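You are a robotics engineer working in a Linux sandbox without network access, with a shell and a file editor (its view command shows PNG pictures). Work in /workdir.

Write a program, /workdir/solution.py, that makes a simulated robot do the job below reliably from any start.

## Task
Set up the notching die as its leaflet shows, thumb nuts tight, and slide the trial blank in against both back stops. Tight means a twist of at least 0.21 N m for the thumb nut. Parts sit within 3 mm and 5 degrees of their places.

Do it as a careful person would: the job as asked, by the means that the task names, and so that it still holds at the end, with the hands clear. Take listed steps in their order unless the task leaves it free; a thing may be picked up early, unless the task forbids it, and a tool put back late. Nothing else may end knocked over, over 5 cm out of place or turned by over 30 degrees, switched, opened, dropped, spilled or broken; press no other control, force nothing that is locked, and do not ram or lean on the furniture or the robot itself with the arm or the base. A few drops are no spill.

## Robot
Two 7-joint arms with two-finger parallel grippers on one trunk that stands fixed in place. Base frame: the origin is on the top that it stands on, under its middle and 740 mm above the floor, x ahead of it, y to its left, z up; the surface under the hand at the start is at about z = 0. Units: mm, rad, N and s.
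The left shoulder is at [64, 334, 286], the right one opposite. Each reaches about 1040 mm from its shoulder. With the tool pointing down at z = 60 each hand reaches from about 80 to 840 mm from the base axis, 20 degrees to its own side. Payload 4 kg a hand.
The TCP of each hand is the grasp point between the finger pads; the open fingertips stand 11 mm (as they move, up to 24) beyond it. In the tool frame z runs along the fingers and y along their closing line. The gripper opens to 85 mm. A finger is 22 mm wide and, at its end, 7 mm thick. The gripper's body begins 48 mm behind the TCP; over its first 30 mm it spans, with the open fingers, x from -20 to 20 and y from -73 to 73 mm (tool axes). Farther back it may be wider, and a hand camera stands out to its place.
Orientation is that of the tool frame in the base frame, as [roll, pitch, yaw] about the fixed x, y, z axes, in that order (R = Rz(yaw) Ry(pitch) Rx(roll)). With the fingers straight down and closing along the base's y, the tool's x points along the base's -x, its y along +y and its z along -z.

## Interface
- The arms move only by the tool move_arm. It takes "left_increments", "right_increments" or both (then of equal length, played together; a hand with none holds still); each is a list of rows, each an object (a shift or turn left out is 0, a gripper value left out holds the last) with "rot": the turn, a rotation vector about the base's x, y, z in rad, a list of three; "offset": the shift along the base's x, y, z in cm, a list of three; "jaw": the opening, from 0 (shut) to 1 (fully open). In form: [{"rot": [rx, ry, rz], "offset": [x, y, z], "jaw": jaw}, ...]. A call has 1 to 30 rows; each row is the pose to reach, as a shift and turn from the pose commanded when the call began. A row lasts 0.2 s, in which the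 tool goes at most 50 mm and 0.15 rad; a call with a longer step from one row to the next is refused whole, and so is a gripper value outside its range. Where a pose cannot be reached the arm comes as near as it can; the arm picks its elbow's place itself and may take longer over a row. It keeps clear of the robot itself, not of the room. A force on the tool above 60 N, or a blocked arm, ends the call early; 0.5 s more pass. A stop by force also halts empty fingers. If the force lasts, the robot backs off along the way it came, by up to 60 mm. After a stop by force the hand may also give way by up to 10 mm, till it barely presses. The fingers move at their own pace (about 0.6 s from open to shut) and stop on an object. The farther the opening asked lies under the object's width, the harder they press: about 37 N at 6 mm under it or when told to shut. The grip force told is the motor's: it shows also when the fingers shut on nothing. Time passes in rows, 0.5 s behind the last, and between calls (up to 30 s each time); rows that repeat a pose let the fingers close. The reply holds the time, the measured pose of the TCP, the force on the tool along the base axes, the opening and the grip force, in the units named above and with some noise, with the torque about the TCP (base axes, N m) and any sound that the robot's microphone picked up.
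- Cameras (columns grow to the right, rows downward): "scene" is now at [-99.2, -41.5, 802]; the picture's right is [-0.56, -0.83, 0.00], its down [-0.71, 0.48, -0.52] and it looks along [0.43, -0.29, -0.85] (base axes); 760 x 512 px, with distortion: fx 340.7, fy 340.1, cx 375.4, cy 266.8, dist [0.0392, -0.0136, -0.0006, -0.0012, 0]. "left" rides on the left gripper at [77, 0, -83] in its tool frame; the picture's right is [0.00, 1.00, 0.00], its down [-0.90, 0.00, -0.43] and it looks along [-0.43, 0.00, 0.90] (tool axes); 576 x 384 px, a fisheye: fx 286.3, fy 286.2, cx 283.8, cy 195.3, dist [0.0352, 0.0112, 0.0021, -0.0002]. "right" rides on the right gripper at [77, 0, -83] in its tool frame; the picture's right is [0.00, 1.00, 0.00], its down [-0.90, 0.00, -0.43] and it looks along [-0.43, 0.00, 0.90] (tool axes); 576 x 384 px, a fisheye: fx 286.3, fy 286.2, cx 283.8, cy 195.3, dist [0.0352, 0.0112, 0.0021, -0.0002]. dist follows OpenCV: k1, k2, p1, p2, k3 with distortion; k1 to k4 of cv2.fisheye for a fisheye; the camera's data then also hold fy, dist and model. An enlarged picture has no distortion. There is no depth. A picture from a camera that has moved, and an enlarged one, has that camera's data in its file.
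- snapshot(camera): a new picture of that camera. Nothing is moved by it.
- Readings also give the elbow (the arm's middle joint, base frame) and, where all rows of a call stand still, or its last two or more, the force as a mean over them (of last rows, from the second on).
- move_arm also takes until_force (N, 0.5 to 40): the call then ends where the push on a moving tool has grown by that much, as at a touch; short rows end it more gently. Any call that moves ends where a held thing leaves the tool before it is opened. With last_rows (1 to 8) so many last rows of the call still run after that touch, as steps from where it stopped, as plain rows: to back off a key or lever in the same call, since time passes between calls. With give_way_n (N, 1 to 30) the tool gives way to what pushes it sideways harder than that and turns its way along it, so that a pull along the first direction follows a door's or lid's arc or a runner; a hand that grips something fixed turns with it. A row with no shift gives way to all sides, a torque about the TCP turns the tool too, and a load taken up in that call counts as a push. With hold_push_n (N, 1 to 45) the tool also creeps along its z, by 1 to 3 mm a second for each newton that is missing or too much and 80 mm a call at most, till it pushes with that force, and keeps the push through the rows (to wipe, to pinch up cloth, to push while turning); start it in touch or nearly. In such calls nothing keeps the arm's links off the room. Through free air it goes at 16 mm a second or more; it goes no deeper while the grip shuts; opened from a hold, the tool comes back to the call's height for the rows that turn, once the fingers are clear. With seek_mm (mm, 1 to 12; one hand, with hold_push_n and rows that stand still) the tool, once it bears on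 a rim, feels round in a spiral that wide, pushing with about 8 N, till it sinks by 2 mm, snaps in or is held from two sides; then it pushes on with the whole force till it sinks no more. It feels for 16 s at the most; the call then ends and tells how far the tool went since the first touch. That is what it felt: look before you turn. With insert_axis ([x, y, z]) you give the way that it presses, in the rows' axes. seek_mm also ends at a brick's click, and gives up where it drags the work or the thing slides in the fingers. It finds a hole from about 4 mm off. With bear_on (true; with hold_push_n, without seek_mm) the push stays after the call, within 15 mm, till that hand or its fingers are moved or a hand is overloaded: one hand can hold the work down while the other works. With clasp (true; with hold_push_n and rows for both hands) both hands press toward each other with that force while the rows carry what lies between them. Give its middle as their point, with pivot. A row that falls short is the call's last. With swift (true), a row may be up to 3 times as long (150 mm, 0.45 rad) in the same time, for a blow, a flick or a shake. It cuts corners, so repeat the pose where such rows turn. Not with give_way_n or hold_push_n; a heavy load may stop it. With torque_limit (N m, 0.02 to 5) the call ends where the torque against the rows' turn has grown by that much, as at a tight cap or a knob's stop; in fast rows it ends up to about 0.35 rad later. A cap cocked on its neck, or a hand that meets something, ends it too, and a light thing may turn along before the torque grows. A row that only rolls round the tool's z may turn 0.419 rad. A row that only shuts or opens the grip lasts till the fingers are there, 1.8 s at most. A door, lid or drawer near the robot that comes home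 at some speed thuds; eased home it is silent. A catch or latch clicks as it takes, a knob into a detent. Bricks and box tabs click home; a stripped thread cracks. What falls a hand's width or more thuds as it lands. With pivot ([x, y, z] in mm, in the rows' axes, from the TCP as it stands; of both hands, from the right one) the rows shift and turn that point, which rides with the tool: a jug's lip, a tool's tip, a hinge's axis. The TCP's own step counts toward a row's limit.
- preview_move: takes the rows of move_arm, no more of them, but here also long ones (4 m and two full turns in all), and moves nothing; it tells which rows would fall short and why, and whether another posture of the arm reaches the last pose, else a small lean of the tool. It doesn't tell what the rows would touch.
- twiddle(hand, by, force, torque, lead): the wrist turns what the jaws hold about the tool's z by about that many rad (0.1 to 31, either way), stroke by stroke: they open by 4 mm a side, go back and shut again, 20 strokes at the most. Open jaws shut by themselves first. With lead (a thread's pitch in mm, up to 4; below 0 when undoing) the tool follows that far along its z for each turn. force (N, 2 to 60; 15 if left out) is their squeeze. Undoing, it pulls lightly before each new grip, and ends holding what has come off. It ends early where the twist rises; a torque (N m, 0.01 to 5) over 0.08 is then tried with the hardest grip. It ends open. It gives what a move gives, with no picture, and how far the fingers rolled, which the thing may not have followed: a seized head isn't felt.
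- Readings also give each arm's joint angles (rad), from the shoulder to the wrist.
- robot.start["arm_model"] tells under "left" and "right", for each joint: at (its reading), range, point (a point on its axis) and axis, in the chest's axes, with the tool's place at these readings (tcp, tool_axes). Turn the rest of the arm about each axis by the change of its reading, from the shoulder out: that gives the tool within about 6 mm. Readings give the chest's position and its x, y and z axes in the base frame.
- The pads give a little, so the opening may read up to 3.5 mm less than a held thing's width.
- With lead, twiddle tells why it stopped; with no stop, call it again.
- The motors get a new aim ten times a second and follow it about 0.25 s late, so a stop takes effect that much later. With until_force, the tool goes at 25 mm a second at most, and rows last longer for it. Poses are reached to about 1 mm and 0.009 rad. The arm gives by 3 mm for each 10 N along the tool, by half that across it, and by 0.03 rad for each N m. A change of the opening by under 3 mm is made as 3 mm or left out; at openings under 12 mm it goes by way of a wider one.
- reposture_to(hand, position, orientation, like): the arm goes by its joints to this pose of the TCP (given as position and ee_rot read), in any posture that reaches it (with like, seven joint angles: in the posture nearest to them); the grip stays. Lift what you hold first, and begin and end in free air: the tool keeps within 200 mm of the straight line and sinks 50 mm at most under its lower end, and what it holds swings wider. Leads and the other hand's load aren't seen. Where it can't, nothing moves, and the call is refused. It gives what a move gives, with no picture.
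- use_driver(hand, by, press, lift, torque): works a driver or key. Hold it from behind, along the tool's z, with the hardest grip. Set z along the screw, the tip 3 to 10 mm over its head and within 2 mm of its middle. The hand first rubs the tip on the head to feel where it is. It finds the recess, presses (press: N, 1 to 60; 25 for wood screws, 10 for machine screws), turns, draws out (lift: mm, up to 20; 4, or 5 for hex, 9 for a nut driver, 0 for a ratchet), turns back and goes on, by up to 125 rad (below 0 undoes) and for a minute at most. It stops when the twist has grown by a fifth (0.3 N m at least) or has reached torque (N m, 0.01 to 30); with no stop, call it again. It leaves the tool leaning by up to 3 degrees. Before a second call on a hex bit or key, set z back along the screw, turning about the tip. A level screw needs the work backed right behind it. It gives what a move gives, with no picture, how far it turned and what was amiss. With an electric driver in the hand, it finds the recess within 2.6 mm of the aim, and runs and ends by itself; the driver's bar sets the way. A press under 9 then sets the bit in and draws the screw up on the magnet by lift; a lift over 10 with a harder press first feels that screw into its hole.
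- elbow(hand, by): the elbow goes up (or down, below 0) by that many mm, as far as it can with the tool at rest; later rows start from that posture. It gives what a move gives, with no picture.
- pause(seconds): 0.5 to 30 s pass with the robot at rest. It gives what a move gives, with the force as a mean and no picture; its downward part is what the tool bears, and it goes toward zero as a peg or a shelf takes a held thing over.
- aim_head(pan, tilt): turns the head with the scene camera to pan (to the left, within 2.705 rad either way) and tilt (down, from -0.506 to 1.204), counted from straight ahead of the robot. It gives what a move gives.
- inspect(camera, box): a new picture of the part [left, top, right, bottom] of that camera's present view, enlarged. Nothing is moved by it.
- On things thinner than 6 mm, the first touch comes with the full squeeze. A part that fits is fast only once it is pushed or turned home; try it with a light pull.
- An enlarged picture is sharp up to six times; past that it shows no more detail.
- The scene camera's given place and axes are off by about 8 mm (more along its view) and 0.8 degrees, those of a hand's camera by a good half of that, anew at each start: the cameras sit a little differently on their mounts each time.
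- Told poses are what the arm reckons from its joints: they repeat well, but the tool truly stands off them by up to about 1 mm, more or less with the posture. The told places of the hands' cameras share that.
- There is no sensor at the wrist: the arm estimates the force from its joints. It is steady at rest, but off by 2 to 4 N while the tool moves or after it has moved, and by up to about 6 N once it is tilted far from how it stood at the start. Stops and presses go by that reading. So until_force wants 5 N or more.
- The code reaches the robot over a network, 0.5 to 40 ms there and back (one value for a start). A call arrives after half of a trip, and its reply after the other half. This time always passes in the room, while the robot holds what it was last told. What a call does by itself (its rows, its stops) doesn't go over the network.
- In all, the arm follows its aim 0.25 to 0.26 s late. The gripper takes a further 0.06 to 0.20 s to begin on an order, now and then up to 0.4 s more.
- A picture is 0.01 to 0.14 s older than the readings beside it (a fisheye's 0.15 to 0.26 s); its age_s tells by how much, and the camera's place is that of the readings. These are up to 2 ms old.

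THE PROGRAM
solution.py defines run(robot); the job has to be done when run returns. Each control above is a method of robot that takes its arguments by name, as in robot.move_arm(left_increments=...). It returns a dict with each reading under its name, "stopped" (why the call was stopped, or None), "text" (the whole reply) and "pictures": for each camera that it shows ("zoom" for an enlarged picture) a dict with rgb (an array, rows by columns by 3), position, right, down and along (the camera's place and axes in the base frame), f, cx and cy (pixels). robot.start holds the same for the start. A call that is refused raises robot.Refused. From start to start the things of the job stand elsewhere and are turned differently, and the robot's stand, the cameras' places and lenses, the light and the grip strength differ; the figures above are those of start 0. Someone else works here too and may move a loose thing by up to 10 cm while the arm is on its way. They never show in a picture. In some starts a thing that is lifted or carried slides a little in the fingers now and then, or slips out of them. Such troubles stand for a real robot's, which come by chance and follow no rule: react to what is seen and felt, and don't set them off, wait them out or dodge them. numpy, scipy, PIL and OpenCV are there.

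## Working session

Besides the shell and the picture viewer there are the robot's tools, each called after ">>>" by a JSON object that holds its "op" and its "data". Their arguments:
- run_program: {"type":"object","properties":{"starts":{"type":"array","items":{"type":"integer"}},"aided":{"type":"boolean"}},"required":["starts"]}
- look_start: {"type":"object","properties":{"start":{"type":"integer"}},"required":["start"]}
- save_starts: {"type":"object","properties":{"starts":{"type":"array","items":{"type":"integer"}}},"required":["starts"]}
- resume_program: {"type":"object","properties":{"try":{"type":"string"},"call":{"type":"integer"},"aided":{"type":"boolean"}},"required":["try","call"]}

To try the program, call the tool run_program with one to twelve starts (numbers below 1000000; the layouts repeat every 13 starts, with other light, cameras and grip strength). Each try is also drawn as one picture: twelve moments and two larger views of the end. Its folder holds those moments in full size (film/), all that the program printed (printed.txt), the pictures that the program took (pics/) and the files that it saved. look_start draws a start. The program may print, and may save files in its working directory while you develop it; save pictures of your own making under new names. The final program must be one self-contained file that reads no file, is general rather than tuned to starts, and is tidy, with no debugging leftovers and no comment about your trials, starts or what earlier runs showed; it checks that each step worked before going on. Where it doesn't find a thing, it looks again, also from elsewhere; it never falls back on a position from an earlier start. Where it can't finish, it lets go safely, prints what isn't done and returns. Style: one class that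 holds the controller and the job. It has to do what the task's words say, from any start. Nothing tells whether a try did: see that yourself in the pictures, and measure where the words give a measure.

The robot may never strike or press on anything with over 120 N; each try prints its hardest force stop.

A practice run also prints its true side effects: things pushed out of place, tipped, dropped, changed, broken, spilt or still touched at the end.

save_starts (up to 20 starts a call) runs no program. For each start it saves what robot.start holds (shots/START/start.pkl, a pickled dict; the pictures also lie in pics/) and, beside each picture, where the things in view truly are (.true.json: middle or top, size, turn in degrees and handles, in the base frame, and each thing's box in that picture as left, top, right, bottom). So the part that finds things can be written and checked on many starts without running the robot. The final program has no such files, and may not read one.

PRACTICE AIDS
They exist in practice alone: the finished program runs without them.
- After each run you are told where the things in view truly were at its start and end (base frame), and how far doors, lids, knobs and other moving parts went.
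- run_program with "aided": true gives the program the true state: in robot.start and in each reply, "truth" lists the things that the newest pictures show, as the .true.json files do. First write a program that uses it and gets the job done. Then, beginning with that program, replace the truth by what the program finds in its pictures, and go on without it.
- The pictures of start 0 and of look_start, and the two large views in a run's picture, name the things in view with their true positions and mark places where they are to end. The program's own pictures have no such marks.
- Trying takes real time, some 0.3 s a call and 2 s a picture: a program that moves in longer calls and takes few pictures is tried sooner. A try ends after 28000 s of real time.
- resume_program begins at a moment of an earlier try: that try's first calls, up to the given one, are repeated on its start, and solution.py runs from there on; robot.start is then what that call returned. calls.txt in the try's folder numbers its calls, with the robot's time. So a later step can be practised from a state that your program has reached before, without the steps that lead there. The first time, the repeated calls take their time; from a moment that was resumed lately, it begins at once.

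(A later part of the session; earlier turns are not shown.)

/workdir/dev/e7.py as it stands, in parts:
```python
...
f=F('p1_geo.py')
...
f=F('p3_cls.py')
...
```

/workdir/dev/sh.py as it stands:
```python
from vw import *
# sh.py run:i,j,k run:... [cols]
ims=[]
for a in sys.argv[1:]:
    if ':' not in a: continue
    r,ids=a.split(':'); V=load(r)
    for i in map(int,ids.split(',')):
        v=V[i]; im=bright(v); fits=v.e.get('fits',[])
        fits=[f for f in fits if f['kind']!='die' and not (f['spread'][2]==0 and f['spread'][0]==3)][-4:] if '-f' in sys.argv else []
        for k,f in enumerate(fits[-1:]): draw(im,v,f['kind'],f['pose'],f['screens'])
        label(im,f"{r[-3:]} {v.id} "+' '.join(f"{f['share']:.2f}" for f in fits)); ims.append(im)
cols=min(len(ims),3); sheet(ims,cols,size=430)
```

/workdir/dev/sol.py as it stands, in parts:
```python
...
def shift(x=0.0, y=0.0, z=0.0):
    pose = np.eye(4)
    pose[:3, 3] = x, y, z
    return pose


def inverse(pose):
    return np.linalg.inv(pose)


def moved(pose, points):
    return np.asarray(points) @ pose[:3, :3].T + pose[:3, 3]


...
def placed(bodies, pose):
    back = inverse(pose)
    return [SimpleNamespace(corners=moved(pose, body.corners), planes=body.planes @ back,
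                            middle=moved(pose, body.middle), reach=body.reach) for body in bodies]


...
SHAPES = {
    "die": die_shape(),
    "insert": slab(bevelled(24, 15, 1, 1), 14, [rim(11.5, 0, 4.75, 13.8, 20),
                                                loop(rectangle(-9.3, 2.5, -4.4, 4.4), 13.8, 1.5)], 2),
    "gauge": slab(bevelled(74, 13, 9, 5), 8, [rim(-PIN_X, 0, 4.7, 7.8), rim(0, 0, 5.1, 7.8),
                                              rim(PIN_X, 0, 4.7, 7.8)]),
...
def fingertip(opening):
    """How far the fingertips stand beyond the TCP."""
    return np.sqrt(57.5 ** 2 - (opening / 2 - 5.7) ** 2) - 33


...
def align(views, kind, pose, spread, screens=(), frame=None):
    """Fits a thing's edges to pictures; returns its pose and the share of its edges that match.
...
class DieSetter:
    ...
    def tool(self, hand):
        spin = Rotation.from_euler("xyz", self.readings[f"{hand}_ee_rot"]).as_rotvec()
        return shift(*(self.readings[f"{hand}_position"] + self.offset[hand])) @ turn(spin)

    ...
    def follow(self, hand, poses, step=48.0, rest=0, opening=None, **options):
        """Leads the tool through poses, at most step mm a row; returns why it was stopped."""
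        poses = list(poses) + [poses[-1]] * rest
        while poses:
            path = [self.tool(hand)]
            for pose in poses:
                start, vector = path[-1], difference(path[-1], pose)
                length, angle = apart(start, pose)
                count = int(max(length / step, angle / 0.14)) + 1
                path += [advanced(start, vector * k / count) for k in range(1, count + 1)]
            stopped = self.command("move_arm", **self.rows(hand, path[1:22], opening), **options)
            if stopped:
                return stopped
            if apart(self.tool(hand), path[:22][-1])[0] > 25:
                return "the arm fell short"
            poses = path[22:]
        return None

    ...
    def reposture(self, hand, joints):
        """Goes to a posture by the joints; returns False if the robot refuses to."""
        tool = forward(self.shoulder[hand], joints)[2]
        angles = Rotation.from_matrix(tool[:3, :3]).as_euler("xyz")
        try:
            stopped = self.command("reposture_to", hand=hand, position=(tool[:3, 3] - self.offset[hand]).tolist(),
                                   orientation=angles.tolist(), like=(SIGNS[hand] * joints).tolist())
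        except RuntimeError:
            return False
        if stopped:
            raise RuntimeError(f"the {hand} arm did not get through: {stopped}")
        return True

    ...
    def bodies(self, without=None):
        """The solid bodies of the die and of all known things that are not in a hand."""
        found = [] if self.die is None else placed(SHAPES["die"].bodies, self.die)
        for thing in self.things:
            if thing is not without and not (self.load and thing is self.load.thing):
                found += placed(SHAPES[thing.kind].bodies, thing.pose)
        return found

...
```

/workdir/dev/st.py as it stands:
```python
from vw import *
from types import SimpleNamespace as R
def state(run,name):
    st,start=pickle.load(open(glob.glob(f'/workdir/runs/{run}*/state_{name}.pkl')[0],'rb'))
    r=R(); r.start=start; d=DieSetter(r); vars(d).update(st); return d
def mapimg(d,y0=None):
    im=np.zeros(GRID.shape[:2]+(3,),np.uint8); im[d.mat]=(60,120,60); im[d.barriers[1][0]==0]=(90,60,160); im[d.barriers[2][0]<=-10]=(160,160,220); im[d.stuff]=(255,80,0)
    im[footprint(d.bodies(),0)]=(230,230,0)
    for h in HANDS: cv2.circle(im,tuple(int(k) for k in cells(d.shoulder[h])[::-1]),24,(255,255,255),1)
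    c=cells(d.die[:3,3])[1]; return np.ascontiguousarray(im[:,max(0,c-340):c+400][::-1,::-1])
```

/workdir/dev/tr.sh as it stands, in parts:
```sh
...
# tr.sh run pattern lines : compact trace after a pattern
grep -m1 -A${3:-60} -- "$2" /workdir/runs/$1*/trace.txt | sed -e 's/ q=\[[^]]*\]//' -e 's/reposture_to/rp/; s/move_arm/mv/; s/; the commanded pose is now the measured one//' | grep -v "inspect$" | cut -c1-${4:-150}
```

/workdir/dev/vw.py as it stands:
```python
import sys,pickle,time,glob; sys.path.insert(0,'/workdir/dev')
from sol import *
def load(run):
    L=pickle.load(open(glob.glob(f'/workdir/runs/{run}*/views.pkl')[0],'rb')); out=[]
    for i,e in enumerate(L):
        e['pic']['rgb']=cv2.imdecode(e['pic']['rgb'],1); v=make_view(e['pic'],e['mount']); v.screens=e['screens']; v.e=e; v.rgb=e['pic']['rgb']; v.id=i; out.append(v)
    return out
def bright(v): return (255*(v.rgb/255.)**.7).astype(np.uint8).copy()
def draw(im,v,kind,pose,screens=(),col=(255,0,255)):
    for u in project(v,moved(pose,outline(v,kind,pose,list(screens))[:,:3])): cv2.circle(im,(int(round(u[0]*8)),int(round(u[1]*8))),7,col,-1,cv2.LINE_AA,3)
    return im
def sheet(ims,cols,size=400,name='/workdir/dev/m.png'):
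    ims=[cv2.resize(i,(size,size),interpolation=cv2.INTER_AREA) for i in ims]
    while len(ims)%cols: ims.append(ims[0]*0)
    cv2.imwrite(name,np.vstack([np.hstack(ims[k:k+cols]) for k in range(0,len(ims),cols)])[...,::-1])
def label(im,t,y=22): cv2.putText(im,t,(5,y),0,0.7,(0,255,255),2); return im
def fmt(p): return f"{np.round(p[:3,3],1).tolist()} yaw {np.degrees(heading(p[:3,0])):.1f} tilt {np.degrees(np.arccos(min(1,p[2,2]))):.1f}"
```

View /workdir/dev/m.png

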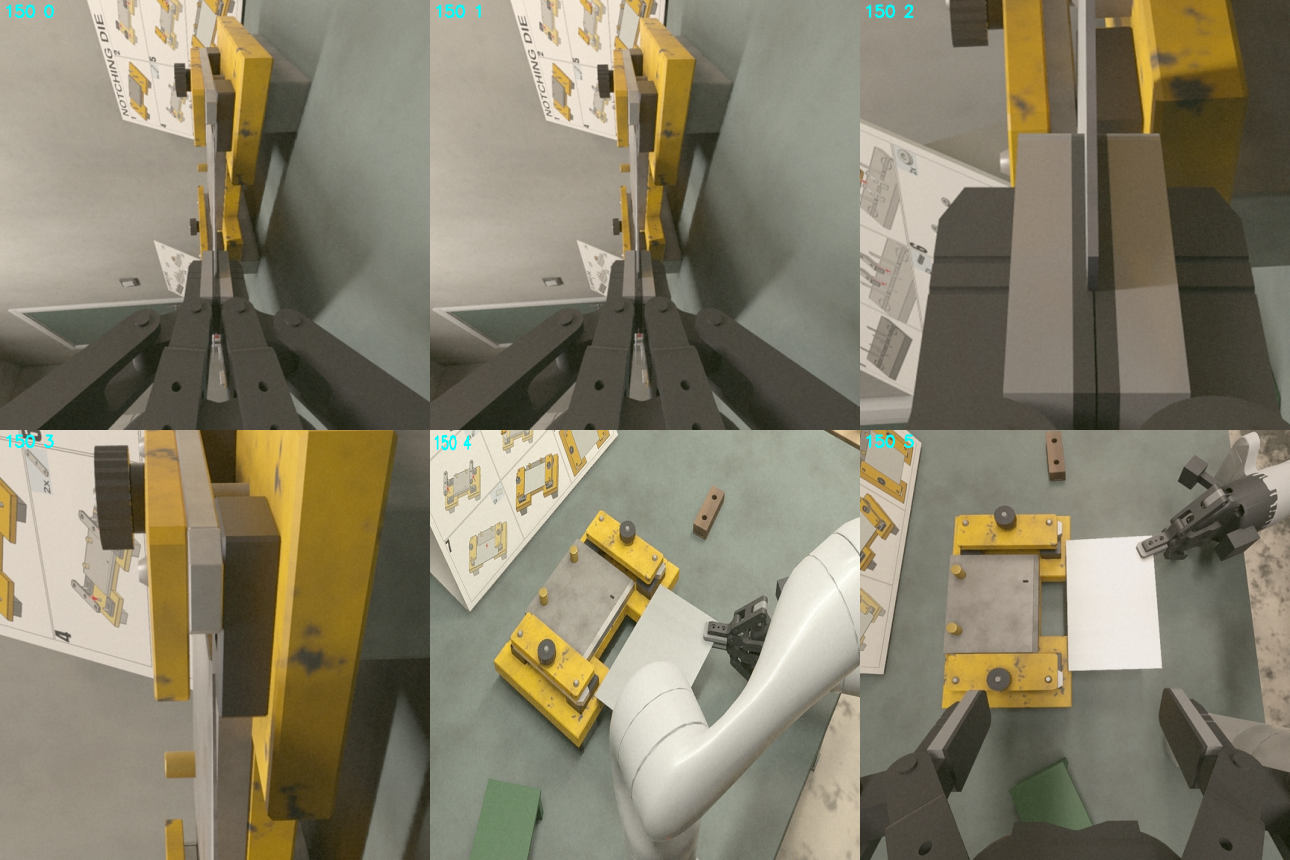

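```bash
cd /workdir/dev; cat > t34.py <<'E'
from st import *
def rpy(p): return np.round(p[:3,3],1).tolist(),np.round(Rotation.from_matrix(p[:3,:3]).as_euler('xyz',degrees=True),2).tolist(),'corners z',np.round(moved(p,[(60,92,0),(60,-92,0),(-60,92,0),(-60,-92,0)])[:,2],1).tolist()
for run,src,own,top,sc in (('021_start150','019_start150',[0,3],5,4),('020_start151','019_start151',[0,1],7,6)):
    V=load(run); d=state(src,'blank'); tool=V[0].e['tool']; grip=V[top].e['load'][1]; exp=tool@inverse(grip); print(run,'exp',rpy(exp))
    scr=d.bodies()[len(SHAPES['die'].bodies):-1]+placed(SHAPES['blank'].bodies,exp)
    pads=tool@shift(z=fingertip(1)-12)
    for k in (top,sc):
        v=V[k]; die,s=align([v],'die',d.die,(7,7,8,0.012,0.012,0.012),scr); print(' die',s,rpy(die)[:2]); v.eye=d.die@inverse(die)@v.eye
        for sp in ((6,0.01,6,0,0.08,0),(6,1,6,0.015,0.08,0.015)):
            p,s=align([v],'blank',exp,sp,frame=pads); print('  view',k,round(s,2),rpy(p))
        p0,s=align([v],'blank',exp,(6,0.01,6,0,0.08,0),frame=pads)
        for o in own:
            p,s=align([V[o]],'blank',p0,(0,0.5,0,0.012,0,0.012),frame=pads); print('   own',o,round(s,2),rpy(p))
        p,s=align([v,V[own[0]]],'blank',p0,(1,0.5,1,0.012,0.01,0.012),frame=pads); print('   both',round(s,2),rpy(p))
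    if '150' in run: ims=[draw(bright(V[o]),V[o],'blank',p) for o in (0,3,5)]
sheet(ims,3,size=450)
E
python3 t34.py
```

```text
021_start150 exp ([186.6, -530.0, 71.1], [0.0, 3.44, 0.06], 'corners z', [67.5, 67.5, 74.7, 74.7])
 die 0.929368029739777 ([333.1, -535.1, 2.9], [-0.63, -0.2, 0.51])
  view 5 1.0 ([191.0, -527.5, 70.8], [0.05, 3.44, 0.89], 'corners z', [67.3, 67.1, 74.5, 74.3])
  view 5 1.0 ([191.0, -527.4, 71.2], [0.16, 3.45, 0.89], 'corners z', [67.9, 67.4, 75.1, 74.6])
   own 0 1.0 ([190.8, -527.5, 68.7], [-0.56, 4.27, 0.89], 'corners z', [63.3, 65.1, 72.2, 74.0])
   own 3 1.0 ([190.9, -527.5, 69.2], [-0.47, 3.97, 0.89], 'corners z', [64.3, 65.8, 72.6, 74.1])
   both 0.98 ([190.8, -527.7, 69.1], [-0.5, 4.5, 0.88], 'corners z', [63.6, 65.1, 73.0, 74.6])
 die 0.8421052631578947 ([326.7, -542.3, 12.6], [-0.96, -0.01, 0.55])
  view 4 0.99 ([191.0, -527.4, 70.8], [0.06, 3.44, 0.96], 'corners z', [67.3, 67.1, 74.5, 74.3])
  view 4 0.99 ([191.2, -527.3, 70.6], [-0.23, 3.43, 0.79], 'corners z', [66.6, 67.4, 73.8, 74.6])
   own 0 0.98 ([190.9, -527.4, 68.7], [-0.55, 4.24, 0.95], 'corners z', [63.3, 65.1, 72.2, 74.0])
   own 3 1.0 ([190.9, -527.4, 69.2], [-0.46, 3.97, 0.95], 'corners z', [64.3, 65.8, 72.6, 74.1])
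   both 0.94 ([192.4, -528.4, 68.7], [-0.42, 4.4, 0.51], 'corners z', [63.4, 64.8, 72.6, 74.0])
020_start151 exp ([124.4, 168.0, 98.8], [-21.01, 16.5, 10.46], 'corners z', [50.1, 113.4, 84.2, 147.5])
 die 0.9596774193548387 ([335.9, 174.8, -2.4], [0.16, -0.08, 0.28])
  view 7 1.0 ([126.9, 163.9, 100.1], [-21.97, 15.17, 6.96], 'corners z', [51.2, 117.6, 82.6, 149.0])
  view 7 1.0 ([126.9, 164.0, 100.7], [-22.03, 14.98, 7.06], 'corners z', [51.8, 118.5, 82.9, 149.5])
   own 0 1.0 ([126.5, 163.3, 98.8], [-22.06, 17.08, 6.16], 'corners z', [48.2, 114.2, 83.4, 149.5])
   own 1 1.0 ([127.0, 164.1, 100.7], [-21.86, 15.38, 6.88], 'corners z', [51.7, 117.8, 83.6, 149.6])
   both 0.99 ([127.0, 163.9, 100.7], [-21.81, 15.31, 6.91], 'corners z', [51.8, 117.8, 83.5, 149.5])
 die 0.9521276595744681 ([344.0, 164.6, 7.7], [0.04, -0.72, -0.17])
  view 6 1.0 ([126.8, 163.3, 100.4], [-21.94, 15.21, 7.06], 'corners z', [51.5, 117.8, 83.0, 149.3])
  view 6 1.0 ([126.8, 163.3, 100.5], [-21.9, 15.16, 7.09], 'corners z', [51.7, 117.9, 83.1, 149.3])
   own 0 1.0 ([126.5, 162.7, 99.1], [-22.02, 17.12, 6.26], 'corners z', [48.5, 114.4, 83.8, 149.7])
   own 1 1.0 ([126.6, 162.8, 99.3], [-22.06, 17.12, 6.25], 'corners z', [48.6, 114.6, 83.9, 149.9])
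   both 0.99 ([126.7, 163.2, 101.1], [-21.76, 15.35, 7.08], 'corners z', [52.3, 118.1, 84.1, 149.9])
```

```bash
cd /workdir/runs; f(){ sed -n "$2,$3p" $1/trace.txt | sed -e 's/ q=\[[^]]*\]//' -e 's/reposture_to/rp/; s/move_arm/mv/; s/; the commanded pose is now the measured one//' | grep -v "inspect$" | cut -c1-150; echo; }; f 019_start149 288 310; f 019_start150 78 94; f 019_start152 356 373; f 019_start146 392 453; f 016_start135 300 347
```

```text
>> find gauge
<< find [([466.0, -197.0, 0.0], 0.91)]
>> pick gauge [465.7, -197.3, 0.0] yaw 95.7 tilt 0.0 left cost 0.34 tilt 0
#182 t=413.8 rp l n=0 p=[290.2, 30.2, 355.7] F=[1.0, -0.2, 0.5] o=0.0   
#183 t=416.8 rp l n=0 p=[465.0, -197.3, 130.7] F=[2.0, 0.0, 1.4] o=0.0   
#184 t=417.7 mv l n=2 p=[465.6, -195.3, 130.5] F=[2.1, 0.4, 1.3] o=44.9   
  view 46 left eye [ 471. -265.  206.]
#186 t=420.9 mv l n=4 p=[465.0, -196.5, 65.7] F=[1.3, 0.4, 0.8] o=44.9   
  view 47 left eye [ 470. -266.  141.]
#188 t=421.8 mv l n=1 p=[465.2, -197.9, 45.7] F=[2.1, -0.4, 1.4] o=44.9   
#189 t=423.9 mv l n=8 p=[465.8, -196.3, 24.4] F=[2.7, 0.6, 1.4] o=44.9   
#190 t=425.1 mv l n=1 p=[465.9, -196.4, 24.6] F=[2.7, 0.6, 1.4] o=0.0   
#191 t=426.2 mv l n=1 p=[465.9, -196.4, 24.5] F=[2.8, 0.7, 1.4] o=44.4   
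#192 t=428.5 mv l n=9 p=[465.9, -197.2, 129.7] F=[2.8, 0.6, 1.0] o=44.4   
<< FAIL pick the gauge was not gripped
>> recover
#193 t=431.4 mv l n=8 p=[465.9, -196.6, 190.2] F=[2.3, 0.3, 0.5] o=44.4   
>> find gauge
<< find [([467.0, -197.0, -1.0], 1.0)]
>> pick gauge [466.5, -197.3, -1.2] yaw 95.6 tilt 0.0 left cost 0.49 tilt 0
#194 t=437.2 rp l n=0 p=[465.7, -196.8, 159.8] F=[2.0, 0.1, 0.9] o=44.4   

>> find insert
<< find [([195.0, -626.0, 0.0], 1.0), ([48.0, -441.0, 0.0], 0.99), ([149.0, -454.0, 0.0], 0.98)]
>> pick insert [195.3, -626.4, 0.0] yaw 73.6 tilt 0.0 right cost 2.33 tilt 0
#53 t=137.4 rp r n=0 p=[195.0, -626.3, 157.7] F=[1.1, 0.9, 0.0] o=39.5   
#54 t=138.4 mv r n=2 p=[195.2, -626.2, 157.6] F=[0.6, 0.8, -0.1] o=66.3   
  view 15 right eye [ 119. -605.  242.]
#56 t=140.2 mv r n=4 p=[194.5, -626.4, 92.4] F=[-0.4, 1.2, 0.1] o=66.3   
  view 16 right eye [ 118. -606.  176.]
#58 t=141.0 mv r n=1 p=[194.8, -625.2, 72.0] F=[0.7, 0.8, -0.2] o=66.3   
#59 t=144.9 mv r n=17 p=[195.2, -626.2, 22.3] F=[1.0, 1.0, 1.3] o=66.3   
#60 t=146.3 mv r n=1 p=[195.1, -626.0, 23.9] F=[1.4, 1.5, 6.7] o=0.0   
#61 t=148.0 mv r n=1 p=[194.9, -625.7, 24.1] F=[1.4, 0.8, 1.5] o=66.3   
#62 t=150.7 mv r n=11 p=[195.2, -626.0, 154.7] F=[0.1, 0.5, 0.9] o=66.3   
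<< FAIL pick the insert was not gripped
>> recover

  view 59 left eye [490. 111. 247.]
>> find gauge
<< find [([489.0, 175.0, 0.0], 1.0)]
>> pick gauge [488.8, 174.6, 0.0] yaw 100.2 tilt 0.0 left cost 1.95 tilt 0
#235 t=501.7 rp l n=0 p=[486.1, 187.5, 131.0] F=[1.5, -1.0, 2.2] o=85.2   
#236 t=503.1 mv l n=2 p=[485.0, 187.3, 131.0] F=[1.5, -1.3, 0.7] o=44.4   
  view 60 left eye [501. 112. 209.]
#238 t=505.8 mv l n=4 p=[485.8, 187.6, 65.5] F=[1.5, 0.4, 1.4] o=44.4   
  view 61 left eye [502. 112. 143.]
#240 t=506.7 mv l n=1 p=[486.2, 186.7, 45.1] F=[1.3, -0.7, 0.5] o=44.4   
#241 t=508.7 mv l n=8 p=[486.2, 187.2, 29.8] F=[1.6, -0.7, 4.4] o=44.4 stopped in row 7 (left hand): the force on the tool changed by as much as was a
#242 t=509.4 mv l n=1 p=[486.2, 187.2, 29.8] F=[1.5, -0.6, 3.9] o=44.4   
#243 t=511.7 mv l n=9 p=[486.1, 187.6, 130.6] F=[2.2, -1.3, -1.0] o=44.4   
<< FAIL pick the gauge was not gripped
>> recover

#239 t=596.0 mv r n=2 p=[411.2, -783.8, 160.3] F=[0.6, -0.5, 1.5] o=44.0   
  view 62 right eye [ 431. -883.  221.]
#241 t=598.4 mv r n=4 p=[407.5, -768.2, 97.2] F=[0.3, -1.6, -0.1] o=44.0   
  view 63 right eye [ 428. -867.  158.]
#243 t=599.3 mv r n=1 p=[406.4, -762.7, 78.4] F=[1.2, -0.1, 2.2] o=44.0   
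#244 t=604.0 mv r n=21 p=[402.6, -743.9, 26.6] F=[0.7, -0.7, 0.7] o=44.0   
#245 t=605.5 mv r n=5 p=[401.0, -733.5, 27.5] F=[1.5, -1.0, 1.7] o=44.0   
#246 t=606.6 mv r n=1 p=[400.9, -733.5, 27.3] F=[1.6, -1.3, 1.5] o=26.0   
#247 t=610.5 mv r n=17 p=[406.4, -763.6, 77.6] F=[0.5, 0.6, -1.0] o=26.0   
#248 t=611.8 mv r n=4 p=[409.5, -784.5, 159.9] F=[1.6, 0.1, -1.6] o=26.0   
<< pick True
>> put 
#249 t=615.4 rp r n=0 p=[326.5, -471.9, 176.9] F=[0.2, -1.1, -0.4] o=26.0   
#250 t=616.2 mv r n=2 p=[326.5, -471.8, 176.1] F=[-0.3, -0.5, -0.7] o=26.0   
#251 t=617.4 mv r n=3 p=[327.2, -472.1, 166.5] F=[0.7, -0.4, -1.7] o=26.0   
  view 64 right eye [ 427. -470.  228.]
#253 t=618.8 mv r n=4 p=[326.7, -474.0, 132.6] F=[0.9, -1.1, -1.2] o=26.0   
  view 65 right eye [ 426. -473.  194.]
#255 t=620.1 mv r n=3 p=[327.8, -472.2, 134.0] F=[-0.5, -1.7, -2.7] o=26.0   
  view 66 right eye [ 427. -470.  196.]
#257 t=621.4 mv r n=3 p=[327.1, -473.2, 133.0] F=[0.5, -1.3, -1.5] o=26.0   
  view 67 right eye [ 427. -471.  195.]
#259 t=622.6 mv r n=3 p=[328.5, -473.1, 133.5] F=[-0.2, -1.6, -1.0] o=26.0   
  view 68 right eye [ 428. -471.  195.]
#261 t=625.8 mv r n=17 p=[328.9, -473.6, 110.7] F=[1.0, -2.5, -0.8] o=26.0 stopped in row 13 (right hand): the force on the tool changed by as much as
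#262 t=627.1 mv r n=4 p=[327.7, -472.9, 135.1] F=[0.2, -0.3, -1.5] o=26.0   
#263 t=628.2 mv r n=3 p=[329.0, -471.5, 134.1] F=[0.8, -0.9, -1.4] o=26.0   
  view 69 right eye [ 428. -469.  196.]
#265 t=630.0 mv r n=5 p=[319.3, -472.1, 130.4] F=[1.1, -0.9, 0.0] o=26.0   
  view 70 right eye [ 394. -469.  221.]
#267 t=631.2 mv r n=3 p=[319.8, -473.4, 130.9] F=[1.3, 0.1, -0.5] o=26.0   
  view 71 right eye [ 394. -471.  222.]
#269 t=632.5 mv r n=3 p=[321.7, -472.7, 131.4] F=[-0.2, -0.1, -2.3] o=26.0   
  view 72 right eye [ 395. -471.  223.]
#271 t=635.6 mv r n=18 p=[321.5, -473.0, 110.1] F=[0.9, -2.3, -0.3] o=26.0 stopped in row 12 (right hand): the force on the tool changed by as much as
#272 t=649.3 mv r n=3 p=[322.7, -475.6, 108.4] F=[1.3, -1.7, -0.3] o=26.0 stopped in row 3 (right hand): it sank and bears again, or is held from two 
#273 t=650.6 mv r n=4 p=[323.1, -475.9, 131.5] F=[-1.1, -0.1, -0.9] o=26.0   
#274 t=651.7 mv r n=3 p=[319.5, -470.2, 131.2] F=[0.0, -0.2, -0.6] o=26.0   
  view 73 right eye [ 393. -467.  223.]
#276 t=653.0 mv r n=3 p=[319.6, -473.3, 131.7] F=[0.4, -0.9, -1.2] o=26.0   
  view 74 right eye [ 389. -471.  226.]
#278 t=654.2 mv r n=3 p=[319.5, -473.0, 133.1] F=[0.4, 1.2, -1.3] o=26.0   
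  view 75 right eye [ 387. -470.  229.]
#280 t=657.5 mv r n=18 p=[319.0, -472.5, 111.8] F=[1.3, 0.2, -0.6] o=26.0 stopped in row 13 (right hand): the force on the tool changed by as much as 
#281 t=668.6 mv r n=3 p=[317.8, -473.7, 110.2] F=[-1.7, -0.8, -0.2] o=26.0 stopped in row 3 (right hand): it sank and bears again, or is held from two
#282 t=669.9 mv r n=4 p=[318.3, -473.7, 133.3] F=[0.0, 0.0, -1.3] o=26.0   
<< FAIL put the gauge does not go onto its seat
>> recover

<< pick False
>> find stop
<< find [([264.0, -811.0, 7.0], 0.89)]
>> pick stop [263.9, -810.6, 6.8] yaw 30.2 tilt 90.0 right cost 6.57 tilt 40
#186 t=382.7 rp r n=0 p=[340.5, -766.1, 112.1] F=[-1.1, -2.0, 0.7] o=32.0   
#187 t=383.6 mv r n=2 p=[340.4, -766.1, 112.0] F=[-1.2, -2.0, 0.4] o=22.0   
  view 49 right eye [ 336. -767.  228.]
#189 t=386.2 mv r n=4 p=[302.5, -786.6, 61.7] F=[0.6, -1.0, 2.0] o=22.0   
  view 50 right eye [ 299. -787.  178.]
#191 t=387.1 mv r n=1 p=[293.1, -792.2, 47.0] F=[0.8, -0.8, 3.0] o=22.0   
#192 t=389.0 mv r n=7 p=[292.9, -792.4, 28.1] F=[1.3, -0.1, 2.4] o=22.0   
#193 t=389.9 mv r n=1 p=[292.9, -792.4, 28.1] F=[1.4, -0.2, 2.2] o=14.0   
#194 t=391.3 mv r n=4 p=[293.0, -792.4, 48.4] F=[1.4, -1.3, -0.3] o=14.0   
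#195 t=392.6 mv r n=4 p=[340.2, -766.3, 112.0] F=[0.8, -1.5, 1.8] o=14.0   
<< pick True
>> put 
#196 t=394.9 rp r n=0 p=[335.2, -763.3, 339.5] F=[1.2, -0.8, 0.1] o=14.0   
#197 t=401.1 rp r n=0 p=[408.2, -510.0, 152.5] F=[0.2, -1.7, -1.0] o=14.0   
#198 t=402.1 mv r n=2 p=[408.1, -510.2, 152.4] F=[0.2, -1.6, -1.0] o=14.0   
#199 t=403.2 mv r n=3 p=[408.7, -508.9, 138.2] F=[0.9, -0.3, -0.9] o=14.0   
  view 51 right eye [ 465. -611.  134.]
#201 t=404.7 mv r n=4 p=[408.4, -511.1, 103.5] F=[-0.1, -0.6, -0.8] o=14.0   
  view 52 right eye [ 464. -613.  100.]
#203 t=406.1 mv r n=3 p=[409.6, -512.5, 103.6] F=[-0.3, -0.4, -1.2] o=14.0   
  view 53 right eye [ 464. -615.   99.]
#205 t=408.1 mv r n=8 p=[409.6, -512.6, 96.4] F=[-0.5, -0.5, -0.5] o=14.0 stopped in row 7 (right hand): the force on the tool changed by as much as w
#206 t=409.1 mv r n=2 p=[409.2, -512.0, 106.4] F=[-0.4, -1.4, -2.9] o=14.0   
#207 t=410.2 mv r n=3 p=[410.3, -513.2, 102.9] F=[0.0, -0.8, -1.7] o=14.0   
  view 54 right eye [ 466. -615.   97.]
#209 t=412.4 mv r n=8 p=[410.2, -513.3, 95.9] F=[-0.1, -0.4, -0.5] o=14.0 stopped in row 8 (right hand): the force on the tool changed by as much as w
#210 t=429.6 mv r n=3 p=[408.2, -511.0, 93.1] F=[-0.5, -1.0, 5.6] o=13.6   
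#211 t=430.7 mv r n=3 p=[408.2, -511.0, 103.7] F=[0.3, -0.1, -3.1] o=13.6   
#212 t=431.5 mv r n=1 p=[407.9, -510.9, 106.5] F=[0.8, 0.2, -2.8] o=13.6   
#213 t=432.6 mv r n=3 p=[410.6, -513.6, 103.2] F=[-0.1, 0.1, -0.3] o=13.6   
  view 55 right eye [ 466. -616.   98.]
#215 t=434.9 mv r n=8 p=[410.3, -513.5, 93.6] F=[0.4, -1.9, 13.6] o=13.6   
#216 t=451.7 mv r n=3 p=[409.0, -516.1, 91.9] F=[3.0, -1.0, 7.4] o=13.6   
#217 t=452.8 mv r n=3 p=[407.9, -515.9, 103.7] F=[0.2, -0.9, -1.4] o=13.6   
#218 t=453.5 mv r n=1 p=[408.6, -516.3, 106.5] F=[-0.5, -0.8, -1.5] o=13.6   
<< FAIL put the stop does not go onto its seat
>> recover
```

```bash
cd /workdir/dev; python3 sh.py 019_start146:65,68,69,72 016_start135:53,55 -f; python3 - <<'E'
from vw import *
for run,ids in (('019_start146',range(64,76)),('016_start135',range(51,56))):
    V=load(run)
    for i in ids:
        v=V[i]; print(i,[(f['kind'],round(f['share'],2),np.round(Rotation.from_matrix(f['pose'][:3,:3]).as_euler('xyz',degrees=True),1).tolist(),np.round(f['pose'][:3,3],1).tolist()) for f in v.e['fits'] if f['kind']!='die'])
E
```

```text
64 [('gauge', np.float64(0.91), [0.1, -0.3, 180.0], [281.6, -473.3, 138.0])]
65 [('gauge', np.float64(0.93), [-0.0, -0.2, 179.4], [280.2, -474.8, 103.2])]
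66 [('gauge', np.float64(0.95), [-0.1, -0.0, 179.9], [281.5, -473.3, 104.3])]
67 [('gauge', np.float64(0.92), [-0.3, -0.2, 179.9], [280.4, -474.6, 103.0])]
68 [('gauge', np.float64(0.92), [-0.4, -0.1, 179.9], [281.6, -474.6, 103.3])]
69 [('gauge', np.float64(0.5), [-0.0, -1.8, 179.1], [283.4, -471.8, 103.9]), ('gauge', np.float64(0.97), [0.0, -18.5, 179.8], [283.6, -472.8, 120.2])]
70 [('gauge', np.float64(1.0), [0.2, -0.1, -180.0], [281.0, -474.0, 103.1])]
71 [('gauge', np.float64(0.98), [0.2, -0.2, 180.0], [281.4, -475.4, 104.0])]
72 [('gauge', np.float64(0.97), [-0.2, 0.3, 180.0], [283.6, -474.4, 103.9])]
73 [('gauge', np.float64(0.65), [0.3, -2.5, 179.7], [282.0, -471.6, 105.0])]
74 [('gauge', np.float64(0.7), [-0.4, -1.5, 179.5], [282.9, -474.3, 104.0])]
75 [('gauge', np.float64(0.72), [-0.1, -0.6, 179.5], [283.1, -474.3, 104.2])]
51 [('stop', np.float64(0.89), [-0.4, 0.2, 120.1], [397.4, -489.7, 104.2])]
52 [('stop', np.float64(0.92), [0.0, 0.5, 119.8], [396.3, -490.9, 69.6])]
53 [('stop', np.float64(0.91), [0.1, 0.2, 119.3], [397.3, -491.7, 69.9])]
54 [('stop', np.float64(0.94), [0.1, -0.1, 119.8], [397.3, -491.6, 69.3])]
55 [('stop', np.float64(0.87), [-0.1, -0.6, 119.7], [397.7, -492.1, 73.0])]
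```

View /workdir/dev/m.png

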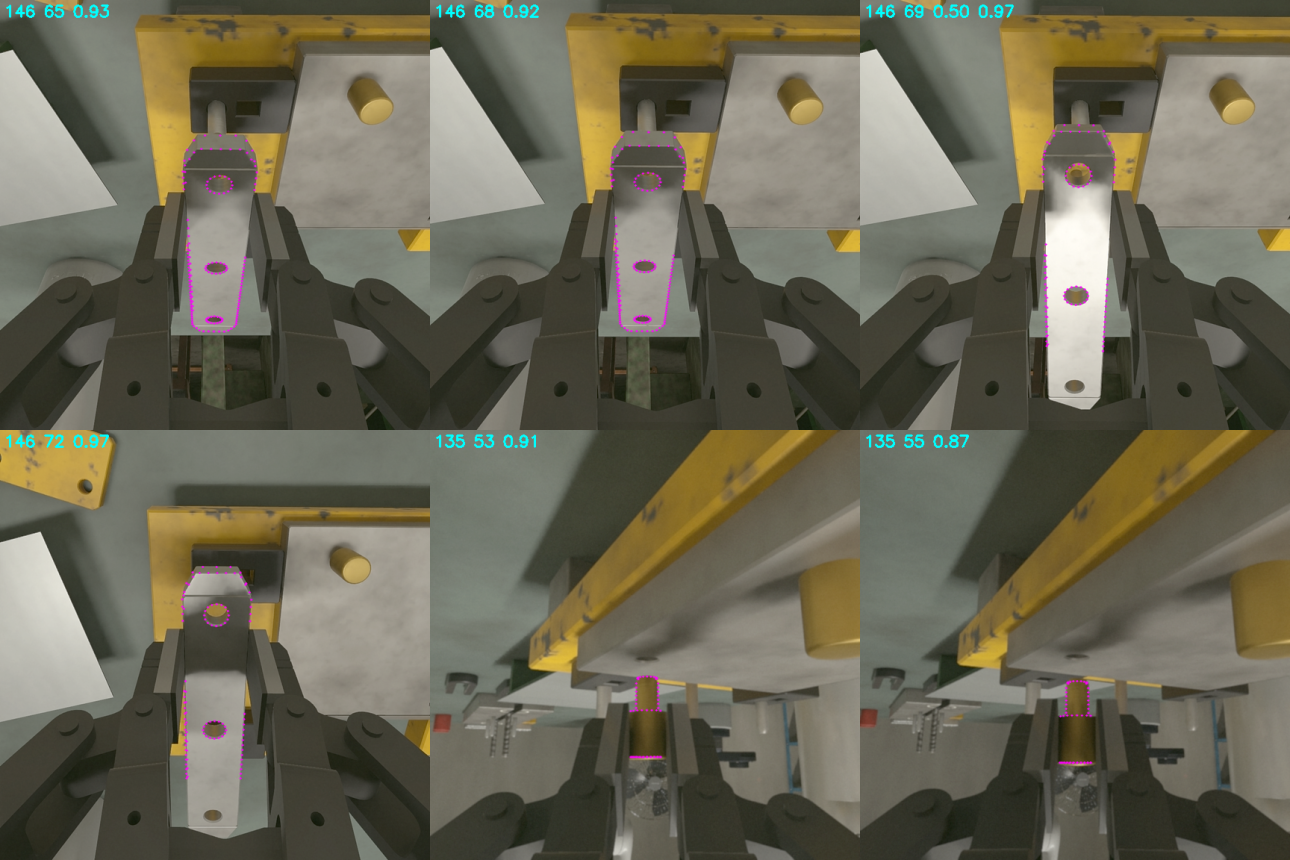

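```bash
cd /workdir/runs; grep -h "^#.*left the tool" 01[469]*/trace.txt | sed -e 's/ q=\[[^]]*\]//' | cut -c1-230 | head -8; grep -h "^#.*left the tool" 01[469]*/trace.txt | grep -o "o=[0-9.]*" | tr '\n' ' '; cat ../dev/t29.py ../dev/truth.py | head -60
```

```text
#174 t=344.4 move_arm l n=4 p=[564.2, 533.4, 130.9] F=[-0.1, -0.9, -0.1] o=0.0 stopped in row 4 (left hand): the held thing left the tool; the commanded pose is now the measured one  
#279 t=508.8 reposture_to l n=0 p=[332.5, 52.6, 172.7] F=[-2.3, -0.5, 0.0] o=0.0 stopped (left hand): the held thing left the tool; the commanded pose is now the measured one  
#152 t=290.2 reposture_to r n=0 p=[286.7, -786.0, 150.9] F=[4.6, 2.0, -0.7] o=0.0 stopped (right hand): the held thing left the tool; the commanded pose is now the measured one  thud
#360 t=674.4 move_arm r n=4 p=[255.0, -769.0, 132.3] F=[2.1, -1.0, -0.8] o=0.0 stopped in row 4 (right hand): the held thing left the tool; the commanded pose is now the measured one  thud
#391 t=712.1 move_arm r n=4 p=[200.0, -731.1, 131.7] F=[0.0, 0.3, -1.3] o=0.0 stopped in row 4 (right hand): the held thing left the tool; the commanded pose is now the measured one  
#68 t=152.7 reposture_to r n=0 p=[204.8, -626.0, 132.0] F=[-1.3, 0.5, 1.1] o=0.0 stopped (right hand): the held thing left the tool; the commanded pose is now the measured one  thud
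#112 t=221.4 move_arm r n=4 p=[96.1, -189.4, 103.4] F=[-0.1, -1.0, 0.7] o=0.0 stopped in row 4 (right hand): the held thing left the tool; the commanded pose is now the measured one  
#235 t=455.1 move_arm r n=12 p=[351.2, -764.3, 44.5] F=[0.3, 0.8, 0.7] o=0.0 stopped in row 6 (right hand): the held thing left the tool; the commanded pose is now the measured one  
o=0.0 o=0.0 o=0.0 o=0.0 o=0.0 o=0.0 o=0.0 o=0.0 o=0.0 o=0.0 o=0.0 o=0.0 o=0.0 o=31.2 o=0.0 o=0.0 o=24.3 o=29.6 o=35.5 o=0.0 o=12.4 from st import *
d=state('016_start134','stop'); d.refused={h:[] for h in HANDS}
print([(t.kind,np.round(t.pose[:3,3]).astype(int).tolist()) for t in d.things if t.loose])
d.loose('stop')[0].pose=shift(244.4,20.5)
for kind in ('stop','gauge','stripper','nut'):
    seats=[d.die@s for s in STEPS[kind]]
    for th in d.loose(kind)[:2]:
        t=time.time(); p=d.plan_pick(th,seats); tag='seat'
        if p is None: p=d.plan_pick(th,d.free_spots(th)); tag='aside'
        print(kind,np.round(th.pose[:3,3]),p and (tag,p.hand,round(float(p.cost),1),'gap',round(float(p.gap),1),'tilt',round(np.degrees(np.arccos(-p.path[0][2,2]))),'out',round(apart(*p.path[:2])[0]),p.opening),round(time.time()-t),'s')
import json,numpy as np
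NAMES={'die insert':'insert','back stop':'stop','side gauge':'gauge','stripper bar':'stripper','thumb nut':'nut','trial blank':'blank'}
def layout(n):
    out={}
    for s in range(n%13,33,13):
        for c in ['scene','left','right']:
            for t in json.load(open(f'/workdir/shots/{s}/pics/000_{c}.true.json'))['things']:
                if not any(o['name']==t['name'] and np.linalg.norm(np.subtract(o['centre'],t['centre']))<4 for o in out.values()): out[len(out)]=t
    return list(out.values())
```

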